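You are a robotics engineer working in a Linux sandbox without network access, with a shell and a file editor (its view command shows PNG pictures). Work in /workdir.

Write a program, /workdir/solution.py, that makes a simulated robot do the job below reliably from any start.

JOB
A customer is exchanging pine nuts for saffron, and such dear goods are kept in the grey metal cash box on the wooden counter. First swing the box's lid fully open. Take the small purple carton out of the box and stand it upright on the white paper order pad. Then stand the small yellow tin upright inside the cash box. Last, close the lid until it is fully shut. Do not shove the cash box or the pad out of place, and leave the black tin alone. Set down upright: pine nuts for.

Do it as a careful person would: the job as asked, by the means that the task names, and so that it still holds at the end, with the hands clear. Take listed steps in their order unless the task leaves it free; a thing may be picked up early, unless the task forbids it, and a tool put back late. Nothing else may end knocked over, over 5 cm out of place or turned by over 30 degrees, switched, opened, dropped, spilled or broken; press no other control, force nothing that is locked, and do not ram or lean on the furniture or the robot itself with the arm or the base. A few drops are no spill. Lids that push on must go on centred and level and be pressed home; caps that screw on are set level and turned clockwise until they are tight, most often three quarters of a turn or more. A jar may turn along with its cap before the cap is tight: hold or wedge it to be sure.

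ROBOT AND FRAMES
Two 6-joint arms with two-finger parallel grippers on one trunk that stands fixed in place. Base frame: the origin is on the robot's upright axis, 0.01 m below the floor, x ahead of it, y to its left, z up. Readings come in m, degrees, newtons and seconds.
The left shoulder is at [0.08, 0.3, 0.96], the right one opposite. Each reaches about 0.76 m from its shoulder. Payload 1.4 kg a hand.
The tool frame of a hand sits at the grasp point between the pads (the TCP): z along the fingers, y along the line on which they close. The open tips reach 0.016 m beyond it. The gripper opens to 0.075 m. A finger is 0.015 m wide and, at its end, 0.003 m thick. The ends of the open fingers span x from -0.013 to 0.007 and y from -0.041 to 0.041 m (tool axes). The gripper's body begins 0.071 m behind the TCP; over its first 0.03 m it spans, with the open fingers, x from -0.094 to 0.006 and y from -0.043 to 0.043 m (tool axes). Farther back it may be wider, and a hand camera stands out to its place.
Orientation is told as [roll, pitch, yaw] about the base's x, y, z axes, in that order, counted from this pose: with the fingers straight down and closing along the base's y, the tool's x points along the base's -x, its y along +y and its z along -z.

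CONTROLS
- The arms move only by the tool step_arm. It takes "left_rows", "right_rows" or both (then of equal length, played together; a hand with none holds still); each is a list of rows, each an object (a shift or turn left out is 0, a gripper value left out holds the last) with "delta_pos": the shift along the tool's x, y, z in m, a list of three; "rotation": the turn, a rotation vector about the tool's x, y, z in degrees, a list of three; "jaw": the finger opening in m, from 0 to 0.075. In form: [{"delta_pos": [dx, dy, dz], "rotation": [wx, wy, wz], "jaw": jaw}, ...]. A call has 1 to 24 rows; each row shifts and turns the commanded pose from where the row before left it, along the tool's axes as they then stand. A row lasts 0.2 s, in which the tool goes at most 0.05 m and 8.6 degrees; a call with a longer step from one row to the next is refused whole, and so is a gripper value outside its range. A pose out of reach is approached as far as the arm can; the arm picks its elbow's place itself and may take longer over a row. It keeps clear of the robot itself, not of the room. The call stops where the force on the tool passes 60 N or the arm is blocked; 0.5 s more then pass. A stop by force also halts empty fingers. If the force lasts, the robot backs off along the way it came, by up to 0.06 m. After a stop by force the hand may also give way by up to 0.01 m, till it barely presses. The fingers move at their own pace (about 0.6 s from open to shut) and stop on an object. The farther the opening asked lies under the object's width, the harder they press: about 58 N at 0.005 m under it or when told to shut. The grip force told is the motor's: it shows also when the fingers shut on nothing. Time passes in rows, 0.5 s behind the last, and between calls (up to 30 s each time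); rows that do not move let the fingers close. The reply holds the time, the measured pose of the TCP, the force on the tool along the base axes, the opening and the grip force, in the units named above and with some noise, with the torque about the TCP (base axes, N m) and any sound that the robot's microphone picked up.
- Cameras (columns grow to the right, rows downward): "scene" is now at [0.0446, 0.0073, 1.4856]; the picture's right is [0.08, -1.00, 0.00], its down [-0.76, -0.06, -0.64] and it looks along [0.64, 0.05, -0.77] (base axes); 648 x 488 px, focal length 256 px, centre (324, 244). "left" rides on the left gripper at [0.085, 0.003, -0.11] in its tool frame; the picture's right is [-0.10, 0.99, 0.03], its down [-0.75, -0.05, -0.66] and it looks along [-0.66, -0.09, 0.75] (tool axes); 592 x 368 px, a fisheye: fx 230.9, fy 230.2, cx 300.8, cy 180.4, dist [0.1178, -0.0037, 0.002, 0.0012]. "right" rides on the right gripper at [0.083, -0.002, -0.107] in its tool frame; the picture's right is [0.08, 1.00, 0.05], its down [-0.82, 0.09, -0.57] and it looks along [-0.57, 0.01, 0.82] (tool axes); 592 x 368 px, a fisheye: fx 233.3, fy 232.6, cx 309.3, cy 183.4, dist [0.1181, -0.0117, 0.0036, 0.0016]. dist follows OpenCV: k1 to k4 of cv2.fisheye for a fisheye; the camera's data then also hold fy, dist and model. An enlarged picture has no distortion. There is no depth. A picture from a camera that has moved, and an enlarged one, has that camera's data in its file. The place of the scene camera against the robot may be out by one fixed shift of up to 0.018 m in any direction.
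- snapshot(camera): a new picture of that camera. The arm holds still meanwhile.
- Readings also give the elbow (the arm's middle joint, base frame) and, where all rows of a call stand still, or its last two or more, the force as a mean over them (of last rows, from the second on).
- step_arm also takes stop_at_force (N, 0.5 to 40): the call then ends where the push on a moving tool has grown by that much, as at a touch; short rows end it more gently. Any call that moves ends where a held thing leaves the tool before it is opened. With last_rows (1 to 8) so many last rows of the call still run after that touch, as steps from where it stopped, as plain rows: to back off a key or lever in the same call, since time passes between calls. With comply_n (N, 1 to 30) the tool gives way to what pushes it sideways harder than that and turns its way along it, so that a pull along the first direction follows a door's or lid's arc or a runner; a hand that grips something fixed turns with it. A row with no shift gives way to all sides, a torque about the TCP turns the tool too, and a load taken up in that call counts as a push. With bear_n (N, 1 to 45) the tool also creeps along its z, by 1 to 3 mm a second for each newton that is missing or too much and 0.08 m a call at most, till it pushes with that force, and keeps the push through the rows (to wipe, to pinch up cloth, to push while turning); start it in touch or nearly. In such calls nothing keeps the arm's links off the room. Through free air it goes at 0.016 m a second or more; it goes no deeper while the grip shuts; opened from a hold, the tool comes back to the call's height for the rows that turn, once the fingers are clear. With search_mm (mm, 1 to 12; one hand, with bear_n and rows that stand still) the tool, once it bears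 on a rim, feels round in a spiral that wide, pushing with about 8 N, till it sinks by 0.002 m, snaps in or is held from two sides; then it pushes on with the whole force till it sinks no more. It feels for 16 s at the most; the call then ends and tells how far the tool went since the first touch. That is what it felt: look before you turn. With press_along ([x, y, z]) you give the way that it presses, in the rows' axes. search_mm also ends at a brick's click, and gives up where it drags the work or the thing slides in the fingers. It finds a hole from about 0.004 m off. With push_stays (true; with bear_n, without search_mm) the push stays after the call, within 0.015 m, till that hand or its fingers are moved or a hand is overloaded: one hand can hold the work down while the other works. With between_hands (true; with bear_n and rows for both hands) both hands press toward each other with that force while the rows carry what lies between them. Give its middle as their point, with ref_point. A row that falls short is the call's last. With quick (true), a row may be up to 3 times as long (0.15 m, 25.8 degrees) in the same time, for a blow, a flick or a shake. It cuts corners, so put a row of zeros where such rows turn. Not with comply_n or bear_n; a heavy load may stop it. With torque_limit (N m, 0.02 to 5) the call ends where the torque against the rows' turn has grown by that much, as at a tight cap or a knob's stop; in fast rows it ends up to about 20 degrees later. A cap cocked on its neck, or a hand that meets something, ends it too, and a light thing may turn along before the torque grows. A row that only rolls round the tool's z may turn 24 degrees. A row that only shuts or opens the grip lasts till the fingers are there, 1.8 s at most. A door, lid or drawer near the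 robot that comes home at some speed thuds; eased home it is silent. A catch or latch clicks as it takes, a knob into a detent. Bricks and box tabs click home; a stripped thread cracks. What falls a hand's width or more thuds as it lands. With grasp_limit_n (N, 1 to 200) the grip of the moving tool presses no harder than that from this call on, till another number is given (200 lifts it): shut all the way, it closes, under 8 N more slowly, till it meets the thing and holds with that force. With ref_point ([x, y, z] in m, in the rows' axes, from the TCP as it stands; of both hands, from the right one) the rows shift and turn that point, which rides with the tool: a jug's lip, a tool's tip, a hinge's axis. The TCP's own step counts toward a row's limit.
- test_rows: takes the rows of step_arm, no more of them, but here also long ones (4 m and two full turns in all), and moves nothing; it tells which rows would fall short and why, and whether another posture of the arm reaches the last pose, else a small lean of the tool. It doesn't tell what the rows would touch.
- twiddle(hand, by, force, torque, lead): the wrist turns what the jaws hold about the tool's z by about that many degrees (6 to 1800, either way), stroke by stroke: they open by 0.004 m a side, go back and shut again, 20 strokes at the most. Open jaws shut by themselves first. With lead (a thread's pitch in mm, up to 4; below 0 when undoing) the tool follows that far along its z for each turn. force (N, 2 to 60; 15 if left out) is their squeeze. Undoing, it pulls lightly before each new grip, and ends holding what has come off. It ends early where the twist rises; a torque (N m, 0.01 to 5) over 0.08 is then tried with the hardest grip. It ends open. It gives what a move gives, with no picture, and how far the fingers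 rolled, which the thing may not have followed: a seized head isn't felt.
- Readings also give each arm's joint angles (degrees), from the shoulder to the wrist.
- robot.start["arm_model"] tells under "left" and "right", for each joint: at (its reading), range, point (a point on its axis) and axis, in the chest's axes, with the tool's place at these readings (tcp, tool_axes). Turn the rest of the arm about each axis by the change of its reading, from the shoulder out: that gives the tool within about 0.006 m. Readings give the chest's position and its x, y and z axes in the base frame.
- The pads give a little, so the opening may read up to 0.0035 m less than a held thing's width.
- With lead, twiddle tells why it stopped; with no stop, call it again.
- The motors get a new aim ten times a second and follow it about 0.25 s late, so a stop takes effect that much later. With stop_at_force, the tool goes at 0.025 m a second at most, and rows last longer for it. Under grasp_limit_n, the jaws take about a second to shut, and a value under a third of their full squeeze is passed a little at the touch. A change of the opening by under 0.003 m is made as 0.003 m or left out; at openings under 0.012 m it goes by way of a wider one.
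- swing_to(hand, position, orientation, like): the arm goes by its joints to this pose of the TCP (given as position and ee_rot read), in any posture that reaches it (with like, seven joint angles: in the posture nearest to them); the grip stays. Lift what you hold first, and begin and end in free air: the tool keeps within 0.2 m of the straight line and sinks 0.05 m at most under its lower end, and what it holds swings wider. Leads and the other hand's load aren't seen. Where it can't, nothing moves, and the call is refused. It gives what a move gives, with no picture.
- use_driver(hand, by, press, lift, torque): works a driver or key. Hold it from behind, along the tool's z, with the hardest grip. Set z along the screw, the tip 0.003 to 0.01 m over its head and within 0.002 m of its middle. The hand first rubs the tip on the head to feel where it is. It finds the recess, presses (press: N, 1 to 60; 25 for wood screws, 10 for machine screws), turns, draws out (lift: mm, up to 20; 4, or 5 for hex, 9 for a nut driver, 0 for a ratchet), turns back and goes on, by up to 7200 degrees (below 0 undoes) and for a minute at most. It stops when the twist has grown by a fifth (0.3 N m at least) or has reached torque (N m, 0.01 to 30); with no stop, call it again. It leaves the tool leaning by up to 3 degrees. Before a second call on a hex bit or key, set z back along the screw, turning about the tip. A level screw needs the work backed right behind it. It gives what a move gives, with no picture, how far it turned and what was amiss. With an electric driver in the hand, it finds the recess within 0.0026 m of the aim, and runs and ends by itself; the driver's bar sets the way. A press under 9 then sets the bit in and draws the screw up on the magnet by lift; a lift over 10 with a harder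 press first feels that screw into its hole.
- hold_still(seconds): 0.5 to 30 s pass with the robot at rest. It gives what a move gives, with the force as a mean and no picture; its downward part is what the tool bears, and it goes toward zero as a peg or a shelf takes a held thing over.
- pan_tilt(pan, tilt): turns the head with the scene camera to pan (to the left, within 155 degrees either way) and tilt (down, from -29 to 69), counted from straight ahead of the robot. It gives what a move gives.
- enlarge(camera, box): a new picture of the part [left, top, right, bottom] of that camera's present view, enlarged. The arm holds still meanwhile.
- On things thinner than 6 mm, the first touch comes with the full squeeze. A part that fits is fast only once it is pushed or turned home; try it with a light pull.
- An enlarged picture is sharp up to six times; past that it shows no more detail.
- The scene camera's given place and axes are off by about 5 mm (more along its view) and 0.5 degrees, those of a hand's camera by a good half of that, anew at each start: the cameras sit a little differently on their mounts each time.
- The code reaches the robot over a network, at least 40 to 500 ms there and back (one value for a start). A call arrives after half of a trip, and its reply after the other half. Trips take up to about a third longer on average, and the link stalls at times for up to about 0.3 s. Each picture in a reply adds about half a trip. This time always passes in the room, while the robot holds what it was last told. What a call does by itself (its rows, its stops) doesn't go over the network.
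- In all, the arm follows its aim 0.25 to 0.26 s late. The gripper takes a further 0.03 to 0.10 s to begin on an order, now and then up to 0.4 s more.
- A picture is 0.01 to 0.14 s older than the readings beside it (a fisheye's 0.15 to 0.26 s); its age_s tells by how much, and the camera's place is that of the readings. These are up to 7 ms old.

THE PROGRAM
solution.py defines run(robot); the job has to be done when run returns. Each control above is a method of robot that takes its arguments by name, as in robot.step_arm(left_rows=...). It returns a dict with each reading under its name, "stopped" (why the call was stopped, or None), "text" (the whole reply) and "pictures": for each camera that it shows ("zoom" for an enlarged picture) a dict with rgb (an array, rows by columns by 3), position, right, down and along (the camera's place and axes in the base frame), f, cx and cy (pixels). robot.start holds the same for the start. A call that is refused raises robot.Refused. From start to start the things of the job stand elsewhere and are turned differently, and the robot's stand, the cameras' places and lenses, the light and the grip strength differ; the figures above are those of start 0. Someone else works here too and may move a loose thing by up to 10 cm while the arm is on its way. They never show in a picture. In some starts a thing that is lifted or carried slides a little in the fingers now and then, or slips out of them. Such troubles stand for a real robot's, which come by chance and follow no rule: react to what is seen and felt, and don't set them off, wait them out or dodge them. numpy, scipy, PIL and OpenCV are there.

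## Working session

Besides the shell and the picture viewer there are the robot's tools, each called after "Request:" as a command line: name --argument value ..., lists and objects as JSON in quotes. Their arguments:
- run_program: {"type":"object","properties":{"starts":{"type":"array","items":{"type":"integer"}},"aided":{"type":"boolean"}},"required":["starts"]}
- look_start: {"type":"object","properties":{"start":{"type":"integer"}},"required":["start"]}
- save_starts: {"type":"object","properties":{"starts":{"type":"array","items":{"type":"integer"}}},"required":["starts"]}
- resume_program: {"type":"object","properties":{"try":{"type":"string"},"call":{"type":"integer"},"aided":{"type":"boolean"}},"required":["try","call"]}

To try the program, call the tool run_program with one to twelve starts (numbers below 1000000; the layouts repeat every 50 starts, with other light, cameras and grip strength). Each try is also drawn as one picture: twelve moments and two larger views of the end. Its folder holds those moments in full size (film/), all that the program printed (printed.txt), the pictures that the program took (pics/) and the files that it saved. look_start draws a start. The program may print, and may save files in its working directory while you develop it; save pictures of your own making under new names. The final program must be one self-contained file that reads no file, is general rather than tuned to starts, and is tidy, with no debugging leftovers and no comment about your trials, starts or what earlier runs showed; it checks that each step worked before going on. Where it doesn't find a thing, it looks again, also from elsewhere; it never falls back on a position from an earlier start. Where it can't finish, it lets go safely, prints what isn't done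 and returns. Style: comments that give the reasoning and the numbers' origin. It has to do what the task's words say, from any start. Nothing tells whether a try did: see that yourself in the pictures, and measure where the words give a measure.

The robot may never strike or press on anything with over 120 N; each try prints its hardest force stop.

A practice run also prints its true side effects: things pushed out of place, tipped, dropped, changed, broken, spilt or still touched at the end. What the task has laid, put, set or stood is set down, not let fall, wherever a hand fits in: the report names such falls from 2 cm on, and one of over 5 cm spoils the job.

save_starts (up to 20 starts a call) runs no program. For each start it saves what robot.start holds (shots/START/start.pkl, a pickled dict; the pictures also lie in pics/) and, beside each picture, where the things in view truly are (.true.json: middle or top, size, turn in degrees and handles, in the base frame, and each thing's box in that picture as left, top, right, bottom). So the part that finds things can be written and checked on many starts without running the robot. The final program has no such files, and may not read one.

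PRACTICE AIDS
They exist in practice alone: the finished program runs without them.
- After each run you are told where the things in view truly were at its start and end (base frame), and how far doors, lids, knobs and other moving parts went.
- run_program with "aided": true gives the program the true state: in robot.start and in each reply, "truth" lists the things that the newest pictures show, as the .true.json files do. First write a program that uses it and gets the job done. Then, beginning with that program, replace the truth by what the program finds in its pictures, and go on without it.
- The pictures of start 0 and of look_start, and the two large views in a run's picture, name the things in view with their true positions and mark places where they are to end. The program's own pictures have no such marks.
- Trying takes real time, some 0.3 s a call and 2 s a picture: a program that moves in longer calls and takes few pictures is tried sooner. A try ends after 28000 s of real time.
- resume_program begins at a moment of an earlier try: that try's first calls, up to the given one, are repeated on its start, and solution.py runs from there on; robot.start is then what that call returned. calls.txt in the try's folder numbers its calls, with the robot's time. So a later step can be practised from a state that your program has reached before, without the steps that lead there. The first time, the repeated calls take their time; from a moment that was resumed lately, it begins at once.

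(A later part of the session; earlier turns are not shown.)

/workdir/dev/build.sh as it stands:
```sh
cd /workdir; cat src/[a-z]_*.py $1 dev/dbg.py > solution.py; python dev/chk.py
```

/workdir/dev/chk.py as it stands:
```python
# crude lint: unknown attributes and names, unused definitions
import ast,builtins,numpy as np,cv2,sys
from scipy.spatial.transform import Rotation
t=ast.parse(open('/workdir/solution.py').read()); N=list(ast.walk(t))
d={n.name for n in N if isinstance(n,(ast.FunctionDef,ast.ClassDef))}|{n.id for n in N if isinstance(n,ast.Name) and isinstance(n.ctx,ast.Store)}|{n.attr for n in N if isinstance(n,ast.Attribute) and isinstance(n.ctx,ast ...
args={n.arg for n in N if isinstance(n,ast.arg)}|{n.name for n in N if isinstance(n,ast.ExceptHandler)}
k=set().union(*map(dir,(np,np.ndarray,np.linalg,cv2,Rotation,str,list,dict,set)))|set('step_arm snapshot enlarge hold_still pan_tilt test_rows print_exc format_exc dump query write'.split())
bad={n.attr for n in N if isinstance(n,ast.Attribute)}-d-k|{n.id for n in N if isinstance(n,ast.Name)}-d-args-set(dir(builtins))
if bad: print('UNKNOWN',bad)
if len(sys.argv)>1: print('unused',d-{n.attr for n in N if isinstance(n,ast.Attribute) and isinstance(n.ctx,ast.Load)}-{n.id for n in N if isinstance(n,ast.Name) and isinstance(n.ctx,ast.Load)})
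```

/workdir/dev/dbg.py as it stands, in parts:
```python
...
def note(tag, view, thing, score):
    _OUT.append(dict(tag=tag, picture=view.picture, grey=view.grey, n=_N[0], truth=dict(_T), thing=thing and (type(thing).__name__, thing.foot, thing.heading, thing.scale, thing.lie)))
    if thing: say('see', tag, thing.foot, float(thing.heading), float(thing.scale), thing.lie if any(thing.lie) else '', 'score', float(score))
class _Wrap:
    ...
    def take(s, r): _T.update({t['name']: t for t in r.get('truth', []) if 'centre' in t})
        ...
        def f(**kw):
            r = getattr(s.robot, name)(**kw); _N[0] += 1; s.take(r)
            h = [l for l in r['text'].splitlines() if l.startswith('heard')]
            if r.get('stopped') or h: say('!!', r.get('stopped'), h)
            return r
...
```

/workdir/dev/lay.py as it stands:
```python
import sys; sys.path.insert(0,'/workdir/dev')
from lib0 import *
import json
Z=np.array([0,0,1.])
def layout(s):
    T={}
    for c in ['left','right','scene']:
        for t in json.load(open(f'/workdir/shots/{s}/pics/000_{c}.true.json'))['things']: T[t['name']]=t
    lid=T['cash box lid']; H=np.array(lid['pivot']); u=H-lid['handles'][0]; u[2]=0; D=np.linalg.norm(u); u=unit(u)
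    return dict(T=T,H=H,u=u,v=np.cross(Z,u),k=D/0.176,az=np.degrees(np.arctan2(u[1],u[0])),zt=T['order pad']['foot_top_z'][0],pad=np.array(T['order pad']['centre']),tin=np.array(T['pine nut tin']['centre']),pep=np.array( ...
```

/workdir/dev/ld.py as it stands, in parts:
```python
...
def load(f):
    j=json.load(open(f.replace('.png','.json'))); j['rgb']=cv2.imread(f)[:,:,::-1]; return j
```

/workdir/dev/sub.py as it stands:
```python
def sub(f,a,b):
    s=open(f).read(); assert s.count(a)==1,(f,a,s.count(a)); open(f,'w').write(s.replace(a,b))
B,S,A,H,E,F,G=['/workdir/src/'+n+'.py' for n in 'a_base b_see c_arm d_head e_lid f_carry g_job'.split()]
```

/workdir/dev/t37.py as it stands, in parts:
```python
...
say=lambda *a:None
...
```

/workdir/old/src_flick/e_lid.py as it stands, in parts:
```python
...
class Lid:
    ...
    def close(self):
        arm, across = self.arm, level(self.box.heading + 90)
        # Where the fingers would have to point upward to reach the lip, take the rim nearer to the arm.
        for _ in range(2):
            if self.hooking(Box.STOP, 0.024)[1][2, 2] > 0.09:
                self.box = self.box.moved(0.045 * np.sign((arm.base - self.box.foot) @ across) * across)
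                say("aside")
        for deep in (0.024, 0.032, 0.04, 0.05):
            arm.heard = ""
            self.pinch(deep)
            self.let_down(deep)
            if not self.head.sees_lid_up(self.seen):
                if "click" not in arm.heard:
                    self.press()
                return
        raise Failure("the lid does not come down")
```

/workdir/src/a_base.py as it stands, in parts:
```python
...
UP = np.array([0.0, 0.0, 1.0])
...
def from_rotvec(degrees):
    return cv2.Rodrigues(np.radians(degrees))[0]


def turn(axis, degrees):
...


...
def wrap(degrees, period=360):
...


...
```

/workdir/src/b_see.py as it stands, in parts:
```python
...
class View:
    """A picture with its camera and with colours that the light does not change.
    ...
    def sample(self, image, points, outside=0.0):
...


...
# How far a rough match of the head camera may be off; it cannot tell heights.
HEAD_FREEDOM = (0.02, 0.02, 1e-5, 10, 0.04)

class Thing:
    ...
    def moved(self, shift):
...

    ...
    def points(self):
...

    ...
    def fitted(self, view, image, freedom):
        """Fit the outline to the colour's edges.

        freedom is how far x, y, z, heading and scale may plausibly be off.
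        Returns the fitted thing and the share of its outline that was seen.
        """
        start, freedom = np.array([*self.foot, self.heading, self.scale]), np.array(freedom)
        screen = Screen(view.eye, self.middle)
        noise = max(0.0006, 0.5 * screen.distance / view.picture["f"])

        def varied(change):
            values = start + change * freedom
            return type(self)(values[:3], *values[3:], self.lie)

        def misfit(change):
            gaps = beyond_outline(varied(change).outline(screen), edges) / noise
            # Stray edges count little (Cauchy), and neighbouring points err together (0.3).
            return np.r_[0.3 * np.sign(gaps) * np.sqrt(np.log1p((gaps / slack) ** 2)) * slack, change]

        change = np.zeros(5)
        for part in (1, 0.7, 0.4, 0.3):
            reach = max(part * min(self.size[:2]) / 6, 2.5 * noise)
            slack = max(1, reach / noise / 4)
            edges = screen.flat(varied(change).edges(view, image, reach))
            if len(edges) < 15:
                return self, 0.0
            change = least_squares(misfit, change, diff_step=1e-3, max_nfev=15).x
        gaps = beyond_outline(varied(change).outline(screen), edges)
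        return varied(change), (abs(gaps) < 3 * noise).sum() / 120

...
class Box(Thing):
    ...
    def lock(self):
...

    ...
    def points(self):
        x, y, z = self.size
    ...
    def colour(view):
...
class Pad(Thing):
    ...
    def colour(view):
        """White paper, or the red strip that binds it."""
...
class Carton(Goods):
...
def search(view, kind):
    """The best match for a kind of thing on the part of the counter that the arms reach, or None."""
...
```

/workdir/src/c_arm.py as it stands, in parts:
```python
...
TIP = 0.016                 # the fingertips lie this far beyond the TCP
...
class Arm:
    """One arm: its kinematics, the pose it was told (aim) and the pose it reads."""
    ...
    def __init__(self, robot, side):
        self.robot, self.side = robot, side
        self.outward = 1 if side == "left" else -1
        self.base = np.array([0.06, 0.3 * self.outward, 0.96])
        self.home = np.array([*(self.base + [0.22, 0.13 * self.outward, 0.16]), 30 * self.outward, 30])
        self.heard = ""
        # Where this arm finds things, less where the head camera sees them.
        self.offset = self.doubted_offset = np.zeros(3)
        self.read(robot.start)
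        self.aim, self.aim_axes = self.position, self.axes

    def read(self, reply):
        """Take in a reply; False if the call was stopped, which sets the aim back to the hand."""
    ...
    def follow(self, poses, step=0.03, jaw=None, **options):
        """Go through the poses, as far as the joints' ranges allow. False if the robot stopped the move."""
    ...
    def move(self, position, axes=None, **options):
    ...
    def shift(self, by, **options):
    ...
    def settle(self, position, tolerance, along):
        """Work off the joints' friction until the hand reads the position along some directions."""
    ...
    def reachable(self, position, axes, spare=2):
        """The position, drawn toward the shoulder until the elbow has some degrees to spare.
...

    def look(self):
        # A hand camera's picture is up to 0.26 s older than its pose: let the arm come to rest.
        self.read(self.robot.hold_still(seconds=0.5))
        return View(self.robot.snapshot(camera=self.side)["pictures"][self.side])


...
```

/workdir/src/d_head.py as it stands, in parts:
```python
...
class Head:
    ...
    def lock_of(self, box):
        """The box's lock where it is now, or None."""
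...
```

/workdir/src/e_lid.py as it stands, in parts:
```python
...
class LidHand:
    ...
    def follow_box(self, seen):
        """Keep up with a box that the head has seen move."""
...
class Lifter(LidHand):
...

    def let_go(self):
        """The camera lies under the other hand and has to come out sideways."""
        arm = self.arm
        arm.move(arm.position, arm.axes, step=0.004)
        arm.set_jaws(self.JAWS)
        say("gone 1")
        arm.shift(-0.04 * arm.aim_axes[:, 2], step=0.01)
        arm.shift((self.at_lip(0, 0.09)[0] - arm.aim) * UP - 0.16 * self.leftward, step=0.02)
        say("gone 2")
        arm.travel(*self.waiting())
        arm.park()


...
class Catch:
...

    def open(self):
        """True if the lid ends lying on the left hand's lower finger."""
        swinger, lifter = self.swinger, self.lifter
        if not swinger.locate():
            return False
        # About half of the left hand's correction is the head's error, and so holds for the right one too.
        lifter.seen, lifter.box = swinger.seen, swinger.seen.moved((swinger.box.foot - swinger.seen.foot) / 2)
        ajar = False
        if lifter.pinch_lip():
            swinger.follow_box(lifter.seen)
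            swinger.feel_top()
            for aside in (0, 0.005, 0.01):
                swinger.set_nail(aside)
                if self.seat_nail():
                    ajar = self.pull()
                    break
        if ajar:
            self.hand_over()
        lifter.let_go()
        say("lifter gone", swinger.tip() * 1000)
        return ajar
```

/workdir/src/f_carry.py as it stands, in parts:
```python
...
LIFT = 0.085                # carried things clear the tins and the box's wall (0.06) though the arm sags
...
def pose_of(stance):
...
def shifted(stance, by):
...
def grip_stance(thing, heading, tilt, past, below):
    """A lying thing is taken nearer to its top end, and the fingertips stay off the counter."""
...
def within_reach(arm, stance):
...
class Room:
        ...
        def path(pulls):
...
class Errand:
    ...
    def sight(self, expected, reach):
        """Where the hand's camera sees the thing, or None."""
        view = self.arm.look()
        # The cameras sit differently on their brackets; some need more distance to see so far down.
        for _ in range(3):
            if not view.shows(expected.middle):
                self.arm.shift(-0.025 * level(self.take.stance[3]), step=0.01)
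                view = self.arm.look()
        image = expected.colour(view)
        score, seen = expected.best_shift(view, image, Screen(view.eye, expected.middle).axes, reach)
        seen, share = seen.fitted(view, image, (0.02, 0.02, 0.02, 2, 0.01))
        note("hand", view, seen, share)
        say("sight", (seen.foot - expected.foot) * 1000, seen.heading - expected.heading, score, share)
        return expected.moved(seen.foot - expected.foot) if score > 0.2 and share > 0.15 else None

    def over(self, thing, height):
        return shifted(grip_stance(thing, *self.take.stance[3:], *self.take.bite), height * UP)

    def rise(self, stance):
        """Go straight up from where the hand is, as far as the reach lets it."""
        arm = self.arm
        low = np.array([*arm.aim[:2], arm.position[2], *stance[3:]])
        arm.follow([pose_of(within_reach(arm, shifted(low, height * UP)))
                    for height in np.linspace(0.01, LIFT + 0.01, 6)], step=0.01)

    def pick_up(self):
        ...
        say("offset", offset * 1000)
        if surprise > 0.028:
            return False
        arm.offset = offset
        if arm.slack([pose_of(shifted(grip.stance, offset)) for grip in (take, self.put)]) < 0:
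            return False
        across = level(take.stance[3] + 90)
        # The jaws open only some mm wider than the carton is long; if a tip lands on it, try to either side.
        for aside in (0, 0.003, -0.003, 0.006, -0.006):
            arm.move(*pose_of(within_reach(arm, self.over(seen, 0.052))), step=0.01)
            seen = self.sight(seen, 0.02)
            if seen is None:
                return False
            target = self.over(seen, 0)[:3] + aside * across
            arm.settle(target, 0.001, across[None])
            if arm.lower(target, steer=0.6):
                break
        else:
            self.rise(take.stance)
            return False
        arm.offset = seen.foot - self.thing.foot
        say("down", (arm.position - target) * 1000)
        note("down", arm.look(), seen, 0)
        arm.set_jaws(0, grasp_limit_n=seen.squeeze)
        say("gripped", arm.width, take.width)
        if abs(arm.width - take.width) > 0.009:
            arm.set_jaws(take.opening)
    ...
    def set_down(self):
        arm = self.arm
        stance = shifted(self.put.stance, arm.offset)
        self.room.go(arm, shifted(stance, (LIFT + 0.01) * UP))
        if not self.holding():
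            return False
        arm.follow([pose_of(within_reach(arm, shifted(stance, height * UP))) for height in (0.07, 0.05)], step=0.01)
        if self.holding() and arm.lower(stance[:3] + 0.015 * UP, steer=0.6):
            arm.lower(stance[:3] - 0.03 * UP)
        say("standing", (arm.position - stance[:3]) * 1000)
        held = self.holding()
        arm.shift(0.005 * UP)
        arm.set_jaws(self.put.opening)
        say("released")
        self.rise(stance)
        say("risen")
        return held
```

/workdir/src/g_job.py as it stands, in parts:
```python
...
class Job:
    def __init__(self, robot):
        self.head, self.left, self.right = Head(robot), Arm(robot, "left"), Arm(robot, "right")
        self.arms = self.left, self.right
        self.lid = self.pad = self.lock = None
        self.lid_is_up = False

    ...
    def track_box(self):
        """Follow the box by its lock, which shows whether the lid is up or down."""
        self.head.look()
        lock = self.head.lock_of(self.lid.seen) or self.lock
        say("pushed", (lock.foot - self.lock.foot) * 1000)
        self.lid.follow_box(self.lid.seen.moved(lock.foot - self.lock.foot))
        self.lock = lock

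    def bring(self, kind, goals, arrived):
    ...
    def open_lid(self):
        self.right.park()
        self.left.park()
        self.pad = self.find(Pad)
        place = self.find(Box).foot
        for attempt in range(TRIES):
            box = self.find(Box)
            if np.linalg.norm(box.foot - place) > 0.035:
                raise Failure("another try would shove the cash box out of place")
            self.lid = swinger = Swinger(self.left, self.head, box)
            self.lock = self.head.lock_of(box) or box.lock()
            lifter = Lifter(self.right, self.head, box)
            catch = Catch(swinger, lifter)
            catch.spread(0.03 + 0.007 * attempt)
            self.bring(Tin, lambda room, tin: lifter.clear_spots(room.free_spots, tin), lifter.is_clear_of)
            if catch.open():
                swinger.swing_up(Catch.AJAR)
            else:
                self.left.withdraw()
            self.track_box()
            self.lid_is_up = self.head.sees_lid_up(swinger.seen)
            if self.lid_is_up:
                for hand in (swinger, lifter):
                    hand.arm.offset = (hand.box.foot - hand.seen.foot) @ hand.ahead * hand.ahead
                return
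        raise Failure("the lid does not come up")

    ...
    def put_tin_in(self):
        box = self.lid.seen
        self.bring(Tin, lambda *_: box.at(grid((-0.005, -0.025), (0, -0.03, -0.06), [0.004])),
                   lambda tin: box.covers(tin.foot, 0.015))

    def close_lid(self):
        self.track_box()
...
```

```bash
cd /workdir/dev; cat > t46.py <<'E'
from see import *
import glob,re,os
HD=np.diag([-1.,1,-1])
def middle(view,position,axes,opening):
    ys=np.arange(-0.05,0.05,0.0002)
    lines=np.array([[(-0.013-0.3*(0.016-z),y,z) for y in ys] for z in np.linspace(-0.015,0.008,12)])
    prof=gaussian_filter1d(view.sample(view.light,position+lines@axes.T),4,axis=1,order=1)
    e=[ys[(-s*prof*(abs(ys-s*opening/2)<0.012)).argmax(1)] for s in(-1,1)]
    return (e[0]+e[1])/2,(e[1]-e[0])
for r in sorted(glob.glob('/workdir/runs/09[24567]*')):
    n=r.split('start')[1]
    if not os.path.exists(f'/workdir/shots/{n}/start.pkl'): continue
    S=pickle.load(open(f'/workdir/shots/{n}/start.pkl','rb')); o=pickle.load(open(r+'/out.pkl','rb')); L=open(r+'/log.txt').read()
    for part in L.split(' plan ')[1:]:
        m=re.search(r"\('(\w+)', ([\d.]+)\) \[([^\]]*)\]",part.split('\n')[0]); ns=re.findall(r'#(\d+) sight',part)
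        if not m or float(m[2])<0.06 or len(ns)<2: continue
        side=m[1]; P=np.array(S[side+'_position']); R=Rotation.from_euler('xyz',S[side+'_ee_rot'],degrees=True).as_matrix()@HD; v0=View(S['pictures'][side])
        ce,ca=(v0.eye-P)@R,R.T@v0.axes; out=[]
        for k in ns[:2]:
            e=[e for e in o if e['n']==int(k)][-1]; v=View(e['picture']); A=v.axes@ca.T; p=v.eye-A@ce
            mid,w=middle(v,p,A,0.075); t=Carton(*e['thing'][1:]); f,sh=t.fitted(v,Carton.colour(v),(0.02,0.02,0.02,10,0.01))
            out.append(f"mid {np.median(mid)*1000:.1f}±{mid.std()*1000:.1f} w{np.median(w)*1000:.0f} dh {wrap(f.heading-float(m[3].split()[3]),180):.1f} dy {(f.foot-t.foot)@A[:,1]*1000:.1f} s{sh:.2f}")
        g=re.search(r'gripped.* carton \[(.*)\] t\d+ y(\S+)',part); c=e['truth']['saffron carton']; d=re.search(r' down \[([^\]]*)\] \|',part)
        tr=f"true {(np.array(eval(g[1]))-c['centre'])@A[:,1]*1000-np.array(d[1].split(),float)@A[:,1]:.1f} dh {c['yaw']-float(g[2]):.0f}" if g else ''
        print(r[-12:],side[0],' | '.join(out),'||',tr,'held',part.split('gripped')[0].count('held up'))
E
python t46.py
```

```text
092_start103 r mid 1.8±0.2 w76 dh -7.6 dy 1.1 s0.72 | mid 1.8±0.2 w76 dh -1.4 dy -0.2 s0.62 || true -0.4 dh 0 held 2
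094_start104 l mid 0.8±0.1 w77 dh -2.4 dy -0.4 s0.55 | mid 0.8±0.1 w77 dh 0.4 dy 0.1 s0.57 || true 3.3 dh 1 held 0
094_start107 r mid 1.7±0.1 w72 dh 0.3 dy 0.0 s0.59 | mid 1.7±0.1 w72 dh 0.2 dy 0.0 s0.62 || true -2.0 dh 4 held 2
094_start117 l mid -0.5±0.4 w75 dh 1.9 dy 0.3 s0.68 | mid -0.5±0.3 w75 dh 2.1 dy 0.2 s0.69 ||  held 0
094_start118 r mid -1.0±2.9 w75 dh -0.9 dy -0.2 s0.55 | mid -1.0±1.8 w73 dh 0.1 dy 0.0 s0.53 || true 0.1 dh -1 held 0
094_start119 r mid -0.8±0.3 w75 dh -1.1 dy -0.2 s0.63 | mid -0.6±0.2 w75 dh -1.7 dy -0.3 s0.64 || true -0.5 dh 0 held 0
094_start119 r mid -0.8±0.3 w75 dh 0.4 dy 0.1 s0.58 | mid -0.6±0.3 w75 dh -0.2 dy -0.0 s0.62 || true 0.1 dh 1 held 0
095_start120 r mid 0.4±0.1 w74 dh 2.7 dy 0.5 s0.58 | mid 0.4±0.1 w74 dh 5.6 dy 0.9 s0.55 || true -1.6 dh 1 held 0
095_start121 l mid -1.2±0.2 w76 dh 0.2 dy 0.0 s0.68 | mid -1.2±0.2 w76 dh 1.3 dy 0.2 s0.64 || true -1.5 dh 0 held 0
095_start122 r mid 2.0±0.7 w75 dh -1.2 dy -0.1 s0.66 | mid 2.0±0.1 w75 dh -0.6 dy -0.1 s0.64 || true 3.1 dh -1 held 0
096_start116 r mid 1.8±2.2 w74 dh 0.4 dy 0.0 s0.52 | mid 1.8±0.3 w73 dh 1.0 dy 0.1 s0.58 || true 0.8 dh 0 held 0
096_start122 r mid 2.0±1.4 w75 dh -2.6 dy -0.3 s0.65 | mid 2.0±0.1 w75 dh -1.9 dy -0.2 s0.63 || true 1.0 dh -1 held 0
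096_start124 r mid 1.5±2.6 w76 dh -0.5 dy -0.0 s0.58 | mid 1.7±0.2 w75 dh -1.1 dy -0.1 s0.55 || true 0.6 dh 0 held 0
096_start126 l mid 0.4±0.2 w76 dh -0.8 dy -0.1 s0.69 | mid 0.4±0.1 w77 dh -0.7 dy -0.1 s0.71 || true 0.8 dh -1 held 0
096_start129 l mid -2.2±0.4 w73 dh 4.1 dy 0.7 s0.55 | mid -2.1±0.3 w73 dh 3.2 dy 0.4 s0.57 || true -2.9 dh 2 held 0
096_start133 r mid -1.7±0.3 w75 dh -3.1 dy -0.3 s0.68 | mid -1.7±0.3 w75 dh -2.9 dy -0.3 s0.65 || true -1.2 dh -1 held 0
097_start134 r mid 1.1±0.1 w74 dh -13.6 dy 1.6 s0.68 | mid 1.1±0.1 w74 dh -6.5 dy -0.4 s0.70 ||  held 5
097_start136 r mid -3.0±0.2 w75 dh -2.3 dy -0.4 s0.48 | mid -3.0±0.2 w75 dh -2.8 dy -0.4 s0.51 || true 0.0 dh 1 held 0
097_start137 r mid 0.9±0.1 w74 dh 6.4 dy 0.7 s0.67 | mid 0.9±0.1 w74 dh 4.2 dy 0.3 s0.70 || true -3.4 dh 2 held 0
097_start138 r mid 3.3±0.2 w76 dh -1.8 dy -0.2 s0.72 | mid 3.1±0.1 w76 dh -3.4 dy -0.3 s0.74 || true 4.3 dh -2 held 0
097_start139 r mid -0.4±0.3 w75 dh -7.4 dy 0.9 s0.63 | mid -0.4±0.3 w75 dh -5.0 dy -0.8 s0.58 || true -3.5 dh 19 held 4
097_start141 r mid 1.0±0.2 w75 dh 11.2 dy -0.3 s0.61 | mid 1.1±0.1 w75 dh -1.7 dy -0.2 s0.49 || true -5.9 dh 1 held 0
```

```bash
cd /workdir; python - <<'E'
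exec(open('dev/sub.py').read())
sub(S,"HEAD_FREEDOM = (0.02, 0.02, 1e-5, 10, 0.04)","HEAD_FREEDOM = (0.02, 0.02, 0, 10, 0.04, 0)")
sub(S,"freedom is how far x, y, z, heading and scale may plausibly be off.","freedom is how far x, y, z, heading, scale and lean (about its own x) may plausibly be off.")
sub(S,"np.array([*self.foot, self.heading, self.scale]), np.array(freedom)","np.array([*self.foot, self.heading, self.scale, self.lie[0]]), np.array(freedom)")
sub(S,"return type(self)(values[:3], *values[3:], self.lie)","return type(self)(values[:3], *values[3:5], (values[5], *self.lie[1:]))")
sub(S,"change = np.zeros(5)","change = np.zeros(6)")
s=open('dev/t46.py').read()
s=s.replace("(0.02,0.02,0.02,10,0.01))","(0.02,0.02,0.02,8,0.01,5)); f,sh=f.fitted(v,Carton.colour(v),(0.02,0.02,0.02,8,0.01,5)); M=p+turn(f.axes[:,0],-f.lie[0])@(f.middle-p)")
s=s.replace("dy {(f.foot-t.foot)@A[:,1]*1000:.1f}","lean {f.lie[0]:.1f} dy {((M-t.middle)@A[:,1]-np.median(mid))*1000:.1f}").replace("±{mid.std()*1000:.1f} w{np.median(w)*1000:.0f}","")
open('dev/t46.py','w').write(s)
E
cd dev; python t46.py
```

```text
092_start103 r mid 1.8 dh -1.3 lean 2.5 dy -4.9 s0.70 | mid 1.8 dh -1.1 lean 2.5 dy -4.3 s0.62 || true -0.4 dh 0 held 2
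094_start104 l mid 0.8 dh 2.0 lean 1.7 dy -2.5 s0.56 | mid 0.8 dh 2.3 lean 1.3 dy -1.8 s0.57 || true 3.3 dh 1 held 0
094_start107 r mid 1.7 dh 1.0 lean 0.6 dy -2.2 s0.59 | mid 1.7 dh 0.7 lean 0.5 dy -2.1 s0.62 || true -2.0 dh 4 held 2
094_start117 l mid -0.5 dh 1.7 lean -0.4 dy 1.3 s0.68 | mid -0.5 dh 1.3 lean -0.8 dy 1.4 s0.69 ||  held 0
094_start118 r mid -1.0 dh -0.2 lean 0.4 dy 0.4 s0.55 | mid -1.0 dh 0.6 lean 0.2 dy 0.9 s0.53 || true 0.1 dh -1 held 0
094_start119 r mid -0.8 dh 2.9 lean 1.8 dy -1.1 s0.63 | mid -0.6 dh 1.9 lean 1.6 dy -0.9 s0.64 || true -0.5 dh 0 held 0
094_start119 r mid -0.8 dh 2.6 lean 1.7 dy -1.3 s0.58 | mid -0.6 dh 1.7 lean 1.6 dy -1.0 s0.62 || true 0.1 dh 1 held 0
095_start120 r mid 0.4 dh -0.3 lean -3.3 dy 3.6 s0.58 | mid 0.4 dh 0.1 lean -2.9 dy 2.2 s0.57 || true -1.6 dh 1 held 0
095_start121 l mid -1.2 dh -1.5 lean -1.4 dy 3.0 s0.68 | mid -1.2 dh -1.4 lean -1.8 dy 2.7 s0.64 || true -1.5 dh 0 held 0
095_start122 r mid 2.0 dh 0.1 lean 1.4 dy -3.9 s0.66 | mid 2.0 dh 0.3 lean 1.5 dy -3.5 s0.64 || true 3.1 dh -1 held 0
096_start116 r mid 1.8 dh -3.1 lean -1.8 dy 1.0 s0.52 | mid 1.8 dh 0.1 lean -0.8 dy -1.3 s0.57 || true 0.8 dh 0 held 0
096_start122 r mid 2.0 dh -0.7 lean 1.5 dy -4.1 s0.66 | mid 2.0 dh -0.7 lean 1.5 dy -3.6 s0.62 || true 1.0 dh -1 held 0
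096_start124 r mid 1.5 dh -1.0 lean -0.6 dy -0.7 s0.58 | mid 1.7 dh -1.4 lean -0.2 dy -1.7 s0.55 || true 0.6 dh 0 held 0
096_start126 l mid 0.4 dh -1.1 lean -0.1 dy -0.4 s0.69 | mid 0.4 dh -0.9 lean -0.3 dy -0.2 s0.71 || true 0.8 dh -1 held 0
096_start129 l mid -2.2 dh 3.7 lean -1.0 dy 3.8 s0.55 | mid -2.1 dh 3.7 lean -1.4 dy 3.9 s0.57 || true -2.9 dh 2 held 0
096_start133 r mid -1.7 dh -1.0 lean 1.8 dy -0.7 s0.68 | mid -1.7 dh -1.1 lean 1.9 dy -0.2 s0.64 || true -1.2 dh -1 held 0
097_start134 r mid 1.1 dh -2.6 lean 4.9 dy -7.3 s0.70 | mid 1.1 dh -2.0 lean 4.9 dy -6.1 s0.75 ||  held 5
097_start136 r mid -3.0 dh -0.8 lean 2.9 dy -0.0 s0.49 | mid -3.0 dh -1.1 lean 2.7 dy 0.6 s0.51 || true 0.0 dh 1 held 0
097_start137 r mid 0.9 dh 0.8 lean -3.8 dy 4.5 s0.70 | mid 0.9 dh 0.4 lean -3.5 dy 2.6 s0.70 || true -3.4 dh 2 held 0
097_start138 r mid 3.3 dh -0.1 lean 1.9 dy -5.7 s0.73 | mid 3.1 dh -1.1 lean 1.6 dy -4.6 s0.74 || true 4.3 dh -2 held 0
097_start139 r mid -0.4 dh -5.3 lean 4.4 dy -5.0 s0.66 | mid -0.4 dh -5.1 lean 4.8 dy -5.2 s0.74 || true -3.5 dh 19 held 4
097_start141 r mid 1.0 dh 0.4 lean -5.1 dy 5.5 s0.64 | mid 1.1 dh 1.3 lean -5.1 dy 3.4 s0.57 || true -5.9 dh 1 held 0
```

```bash
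cd /workdir; python - <<'E'
exec(open('dev/sub.py').read())
sub(A,'''    def look(self):
        # A hand camera's picture is up to 0.26 s older than its pose: let the arm come to rest.
        self.read(self.robot.hold_still(seconds=0.5))
        return View(self.robot.snapshot(camera=self.side)["pictures"][self.side])
''','''    def finger_misses(self, view, side):
        """How far along the jaws a dark finger's inner edge shows from where it is, at twelve points."""
        across = np.arange(-0.008, 0.008, 0.0002)
        lines = np.array([[(-0.013 - 0.3 * (TIP - z), side * self.width / 2 + y, z) for y in across]
                          for z in np.linspace(-0.015, 0.008, 12)])
        light = view.sample(view.light, self.position + lines @ self.axes.T)
        return across[(side * gaussian_filter1d(light, 4, order=1, mode="nearest")).argmin(1)]

    def look(self):
        """The hand camera's view. Its given place is some mm off; along the jaws the fingers show by how much."""
        # The picture is up to 0.26 s older than its pose: let the arm come to rest.
        self.read(self.robot.hold_still(seconds=0.5))
        view = View(self.robot.snapshot(camera=self.side)["pictures"][self.side])
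        middles = (self.finger_misses(view, -1) + self.finger_misses(view, 1)) / 2
        if middles.std() < 0.0005:
            self.squint = middles.mean()
        view.eye -= self.squint * self.axes[:, 1]
        return view
''')
sub(A,'''        self.heard = ""
        # Where''','''        self.heard, self.squint = "", 0.0
        # Where''')
sub(F,'''        seen, share = seen.fitted(view, image, (0.02, 0.02, 0.02, 2, 0.01))
        note("hand", view, seen, share)
        say("sight", (seen.foot - expected.foot) * 1000, seen.heading - expected.heading, score, share)
        return expected.moved(seen.foot - expected.foot) if score > 0.2 and share > 0.15 else None

    def over(self, thing, height):
        return shifted(grip_stance(thing, *self.take.stance[3:], *self.take.bite), height * UP)

    def rise(self, stance):
        """Go straight up from where the hand is, as far as the reach lets it."""
        arm = self.arm
        low = np.array([*arm.aim[:2], arm.position[2], *stance[3:]])
        arm.follow([pose_of(within_reach(arm, shifted(low, height * UP)))
                    for height in np.linspace(0.01, LIFT + 0.01, 6)], step=0.01)
''','''        for _ in range(2):
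            seen, share = seen.fitted(view, image, (0.02, 0.02, 0.02, 8, 0.01, 5))
        note("hand", view, seen, share)
        say("sight", (seen.foot - expected.foot) * 1000, seen.heading - expected.heading, float(seen.lie[0]), score, share, self.arm.squint * 1000)
        if score < 0.2 or share < 0.15:
            return None
        # If the thing seems to lean, it is the hand that does, by up to 6 degrees that it does not read.
        plumb = from_rotvec(np.degrees(np.cross(seen.axes @ expected.axes[2], UP)))
        middle = self.arm.position + plumb @ (seen.middle - self.arm.position)
        return type(seen)(expected.foot + middle - expected.middle, seen.heading, expected.scale, expected.lie)

    def over(self, thing, height):
        heading, tilt = self.take.stance[3:] + [thing.heading - self.thing.heading, 0]
        return shifted(grip_stance(thing, heading, tilt, *self.take.bite), height * UP)

    def rise(self):
        """Go straight up from where the hand is, as far as the reach lets it."""
        arm, axes = self.arm, self.arm.aim_axes
        low = np.array([*arm.aim[:2], arm.position[2]])
        arm.follow([(arm.reachable(low + height * UP, axes), axes) for height in np.linspace(0.01, LIFT + 0.01, 6)],
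                   step=0.01)
''')
sub(F,'''            target = self.over(seen, 0)[:3] + aside * across
            arm.settle(target, 0.001, across[None])
''','''            target, axes = pose_of(shifted(self.over(seen, 0), aside * across))
            arm.move(arm.aim, axes)
            arm.settle(target, 0.001, across[None])
''')
s=open(F).read().replace("self.rise(take.stance)","self.rise()").replace("self.rise(stance)","self.rise()").replace("for aside in (0, 0.003, -0.003, 0.006, -0.006):","for aside in (0, 0, 0.003, -0.003):"); open(F,'w').write(s)
E
cd dev; cat > t47.py <<'E'
from t37 import *
import re,os
for r in sorted(glob.glob('/workdir/runs/09[4567]*')):
    n=r.split('start')[1]
    if not os.path.exists(f'/workdir/shots/{n}/start.pkl'): continue
    class R: start=pickle.load(open(f'/workdir/shots/{n}/start.pkl','rb'))
    o=pickle.load(open(r+'/out.pkl','rb')); out=[]
    for side in('left','right'):
        a=Arm(R,side); v0=View(R.start['pictures'][side]); ce,ca=(v0.eye-a.position)@a.axes,a.axes.T@v0.axes
        def f(v,w):
            a.axes=v.axes@ca.T; a.position=v.eye-a.axes@ce; a.width=w; m=(a.finger_misses(v,-1)+a.finger_misses(v,1))*500
            return f'{m.mean():.1f}' if m.std()<.5 else '-'
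        out.append(side[0]+' start '+f(v0,.075)+' lock '+' '.join(f(View(e['picture']),.075 if side=='left' else .032) for e in o if e['tag']=='lock' and e['picture']['f']==v0.picture['f']))
    print(r[-12:],' | '.join(out))
E
python t47.py
```

```text
094_start103 l start - lock -2.8 -2.8 | r start - lock -
094_start104 l start - lock - - | r start - lock -
094_start107 l start - lock - - | r start - lock - 1.8 1.9
094_start116 l start 0.9 lock - - | r start - lock -
094_start117 l start - lock - - | r start -3.4 lock -3.3
094_start118 l start - lock - - | r start - lock -
094_start119 l start - lock 1.5 - | r start - lock -0.6
095_start116 l start 0.9 lock - - | r start - lock - - 1.6
095_start120 l start - lock -1.1 - | r start 0.4 lock - 0.3
095_start121 l start - lock - - | r start - lock - -
095_start122 l start - lock 0.1 - | r start - lock 2.1 2.1
095_start124 l start - lock - - - - - - | r start - lock - 1.7 - - - -
096_start116 l start 0.9 lock - - | r start - lock - - 1.7
096_start122 l start - lock - - | r start - lock 2.2 2.1
096_start124 l start - lock - - | r start - lock - 1.7
096_start126 l start - lock - - | r start - lock - -
096_start129 l start - lock -2.1 - | r start - lock -0.4 -0.4
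096_start133 l start - lock - - | r start - lock - - -
097_start134 l start - lock - - | r start - lock - -
097_start136 l start - lock - - | r start - lock - -
097_start137 l start - lock - - | r start 1.0 lock 0.9 0.9
097_start138 l start - lock - - | r start - lock - 3.2
097_start139 l start -1.8 lock -1.9 - | r start -0.4 lock -0.5 -
097_start141 l start - lock - - | r start - lock - -
```

```bash
cd /workdir/dev; sed -i "s/return f'{m.mean():.1f}' if m.std()<.5 else '-'/return f'{np.median(m):.1f}' if (abs(m-np.median(m))<.5).sum()>=8 else '-'/" t47.py; python t47.py | cut -c5-
```

```text
start103 l start - lock -2.8 -2.8 | r start - lock -0.2
start104 l start 1.1 lock - - | r start - lock 1.0
start107 l start - lock - - | r start - lock 1.8 1.8 1.9
start116 l start 0.9 lock - 0.6 | r start - lock -
start117 l start - lock -0.7 -0.5 | r start -3.3 lock -3.3
start118 l start 1.2 lock - - | r start - lock -0.9
start119 l start - lock 1.5 1.4 | r start - lock -0.7
start116 l start 0.9 lock - - | r start - lock - - 1.6
start120 l start - lock -1.1 -1.4 | r start 0.4 lock 0.4 0.4
start121 l start - lock -1.0 - | r start - lock - -
start122 l start - lock 0.0 -0.2 | r start - lock 2.1 2.0
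start124 l start - lock 3.6 - 3.6 - - - | r start - lock - 1.7 - - - -
start116 l start 0.9 lock - - | r start - lock - - 1.6
start122 l start - lock 0.0 - | r start - lock 2.1 2.0
start124 l start - lock 3.5 - | r start - lock - 1.7
start126 l start - lock 0.4 - | r start - lock - -
start129 l start -2.2 lock -2.2 -2.0 | r start - lock -0.4 -0.4
start133 l start - lock - - | r start - lock -1.8 - -
start134 l start - lock - - | r start - lock 1.2 1.2
start136 l start - lock -1.2 - | r start - lock - -
start137 l start -0.9 lock - - | r start 1.0 lock 1.0 0.8
start138 l start - lock 0.5 - | r start - lock 3.2 3.1
start139 l start -1.8 lock -1.9 - | r start -0.4 lock -0.5 -
start141 l start - lock -3.4 - | r start - lock -0.9 -
```

```bash
cd /workdir; python - <<'E'
exec(open('dev/sub.py').read())
sub(A,'''        if middles.std() < 0.0005:
            self.squint = middles.mean()
''','''        if (abs(middles - np.median(middles)) < 0.0005).mean() > 0.7:
            self.squint = np.median(middles)
''')
E
cat > dev/push.py <<'E'
import glob,re,sys,numpy as np
for r in sorted(glob.glob('/workdir/runs/'+sys.argv[1]+'*')):
    L=[l for l in open(r+'/log.txt') if '||' in l]; out=[]; last=np.zeros(2)
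    def line(k): return ([l for l in L if re.search(k,l)] or [None])[-1]
    if not line(' relaxed '): continue
    for k in(' lip ',' top ',' seat 12',r' pull \d+ [TF]',' relaxed ',' propped ','lifter gone',' inside ',' let go',' pinched ',' end '):
        l=line(k)
        if not l: continue
        b=np.array(re.search(r'box (\S+),(\S+)',l.split('||')[1]).groups(),float); out.append('%3d,%-3d'%tuple(b-last)); last=b
    t=lambda k:'%3.0f'%float(re.search(r'\[\s*(\S+)',line(k))[1])
    print(r[-3:],t(' nail '),t(' seat 12'),t(' propped '),'|',''.join(out),'=',last)
E
echo "    nail seat prop| lip    top    seat   pull   relax  prop   gone   inside letgo  pinch  end"; python dev/push.py '09[24567]'
```

```text
    nail seat prop| lip    top    seat   pull   relax  prop   gone   inside letgo  pinch  end
101   4   2  15 |   5,2    0,0    0,0    0,0    0,0    0,0    0,0    1,0    0,0    0,0    0,0   = [6. 2.]
103 -11  -9   8 |  10,1    1,0    1,0    0,0    0,0    1,0    0,0    0,0    0,0    0,0   = [13.  1.]
104   4   3  15 |   5,2    0,0    0,0    1,0    2,0    0,0    1,-1   3,0    0,0    0,0   = [12.  1.]
105   3   6  18 |   5,2    0,0    1,0    0,-1   0,0    2,-1   1,0    4,0    0,0    1,0   -1,0   = [13.  0.]
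107   4   3  25 |   8,3    0,0    1,0    0,-1   2,0    0,0    0,0    0,0    0,0    0,0   = [11.  2.]
108   5   7  16 |   4,2    0,0    1,0    0,0    0,0    0,0    0,0    0,0    0,0    1,0   -1,0   = [5. 2.]
110   5  12  15 |   6,1    1,0    0,0    0,0    0,0    0,-1   1,0   12,-6   0,0    0,0   -1,1   = [19. -5.]
t97  -2  -3  19 |   7,-1   0,0    1,0    0,-1   3,-6   2,-4   1,-1   2,-1   0,0    4,-1 -10,0   = [ 10. -15.]
103 -10  -8  12 |   5,1    1,0    1,0    0,0    0,0    0,0    1,0   -1,0    0,0    1,0    0,0   = [8. 1.]
104   4   2  16 |   5,2    0,0    0,0    0,0    2,0    0,0    0,0    3,0    0,0    7,3  -11,1   = [6. 6.]
107   6   9  27 |  16,3    0,0    0,0    2,-1   0,0    0,0    0,0    0,0    0,0    1,1   -1,0   = [18.  3.]
113   3   7  19 |   6,3    0,0    1,0    0,0    0,0    0,0    1,0    1,1    0,1    2,0    0,0   = [11.  5.]
117   2   3  16 |   3,1    0,0    1,0    1,0    1,0    1,-1   1,0    2,-1   1,0    1,0   -2,1   = [10.  0.]
118   3   4  19 |   4,0    2,0    0,0    0,0    0,-1   3,-3   1,0    2,-1   0,0    8,0   -8,2   = [12. -3.]
119   3   1  18 |   5,2    1,0    0,0    0,0    1,0    0,0    1,0    0,0    0,0    5,1   -1,0   = [12.  3.]
116   7  14  23 |   7,2    1,0    0,0    0,0    0,0    0,0    0,0   28,1    0,0    0,0   = [36.  3.]
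120   4   3  16 |   7,1    0,0    0,0    2,-2   0,0    0,0    1,-1   5,-2   0,0    2,0   -8,3   = [ 9. -1.]
121   2   0  17 |   5,1    0,0    1,0    0,0    0,0    3,-2   0,-1   3,0    0,0    3,0   -2,0   = [13. -2.]
122   4  10  21 |   5,2    1,0    0,-1   1,0    0,1    2,-2   1,0    4,-2   0,0    0,0   = [14. -2.]
123   4   5  18 |   7,2    0,0    1,0    0,0    0,0    0,0    0,-1   0,0    0,0    1,0    0,1   = [9. 2.]
125   4  11  21 |   4,1    1,0    1,0    1,-1   0,0    1,0    1,-1   7,-1  -1,0    3,0   -2,0   = [16. -2.]
128   4   5  17 |   4,1    2,0    0,0    0,0    1,0    3,-4   1,0    5,-1   0,0    4,0  -10,3   = [10. -1.]
116   4  13  22 |   7,2    0,0    1,0    1,0    0,0    0,0    0,0    2,0    0,0    0,0   -2,1   = [9. 3.]
122   4  10  18 |   6,2    1,-1   0,0    0,0    0,0    1,0    0,0    6,-2   0,0    2,0   -1,1   = [15.  0.]
124  -1  -1  32 |   7,0    0,-1   2,-1   3,-5   2,-2  11,-8   0,0    0,0   -3,1    7,-1  -6,1   = [ 23. -16.]
126   6   5  24 |   7,1    0,0    1,-1   3,-1   0,0    2,-2   2,0    4,1   -3,1    5,-1  -4,0   = [17. -2.]
129   4   8  18 |   6,2    0,0    0,0    0,0    1,0    0,0    2,1    2,0    0,0    3,2   -2,0   = [12.  5.]
131  -1  -2  15 |   5,0    0,0    1,0    0,0    2,-1   3,-4   1,0    4,-1   0,0    3,-1  -2,1   = [17. -6.]
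132   3   3  21 |   8,0    3,-2   1,-1   1,-2  -1,-1   1,-2   1,-1   2,-1   0,0    3,0  -17,8   = [ 2. -2.]
133   4   3  23 |   7,4    0,0    1,0    0,0    1,0    0,0    1,0    0,0    0,0    4,2   -4,1   = [10.  7.]
134   4   4  16 |   7,2    0,0    1,0    0,0    0,0    0,0    0,-1   3,0    0,0    4,0   -3,1   = [12.  2.]
135   5   4  19 |   8,1    0,0    1,0    1,0    0,-1   0,0    1,0    0,0    0,0    2,0    0,0   = [13.  0.]
136  -8  -8  18 |   3,1    1,0    0,0    0,0    2,-1   0,0    1,0    0,0    0,0    4,-1   0,1   = [11.  0.]
137  -4  -4  22 |   4,0    0,0    1,0    2,-4  -1,0    1,-1   1,0   -2,0    0,0    7,1   -7,5   = [6. 1.]
138   5   6  18 |   6,2    0,0    0,0    1,0    0,0    1,0    0,0    3,0    0,0    1,0   -1,0   = [11.  2.]
139   1   3  24 |   7,2    0,0    2,0   -1,-2   1,0    1,0    0,0    0,0    1,1    0,0   = [11.  1.]
140  -1  -3  18 |   8,0    1,0    1,-1   1,0    1,-2   1,0    0,0    0,0    0,0    2,-1  -1,1   = [14. -3.]
141  -8  -8  19 |   6,-1   0,0    1,-1   0,0    2,-7   1,-1   1,-1   0,0    0,0    9,-4   0,0   = [ 20. -15.]
```

```bash
cd /workdir; python - <<'E'
exec(open('dev/sub.py').read())
sub(E,'''    def let_go(self):
        """The camera lies''','''    def draw_back(self, place):
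        """Each touch nudges the box ahead: bring it back to its place, and 6 mm more for the touches to come."""
        arm, start = self.arm, self.arm.position
        arm.settle(start + place - self.seen.foot - 0.006 * self.ahead, 0.001, self.ahead[None])
        arm.shift((arm.position - arm.aim) @ self.ahead * self.ahead)
        self.follow_box(self.seen.moved((arm.position - start) @ self.ahead * self.ahead))
        say("drawn", (arm.position - start) * 1000, arm.width)

    def let_go(self):
        """The camera lies''')
sub(E,'''    def open(self):''','''    def open(self, place):''')
sub(E,'''            swinger.follow_box(lifter.seen)
''','''            lifter.draw_back(place)
            swinger.follow_box(lifter.seen)
''')
sub(G,"catch.open()","catch.open(place)")
sub(G,"self.lid = self.pad = self.lock = None","self.lid = self.pad = self.lock_offset = None")
sub(G,'''        lock = self.head.lock_of(self.lid.seen) or self.lock
        say("pushed", (lock.foot - self.lock.foot) * 1000)
        self.lid.follow_box(self.lid.seen.moved(lock.foot - self.lock.foot))
        self.lock = lock
''','''        box = self.lid.seen
        if lock := self.head.lock_of(box):
            self.lid.follow_box(box.moved(lock.foot - self.lock_offset - box.foot))
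        say("pushed", (self.lid.seen.foot - box.foot) * 1000)
''')
sub(G,"self.lock = self.head.lock_of(box) or box.lock()","self.lock_offset = (self.head.lock_of(box) or box.lock()).foot - box.foot")
s=open(E).read().replace("and 6 mm more","and 8 mm more").replace("self.seen.foot - 0.006 * self.ahead","self.seen.foot - 0.008 * self.ahead"); open(E,'w').write(s)
E
sed -i "s/' lip ',' top '/' lip ',' drawn ',' top '/" dev/push.py; sh dev/build.sh
```

```text
UNKNOWN {'_JOB'}
```

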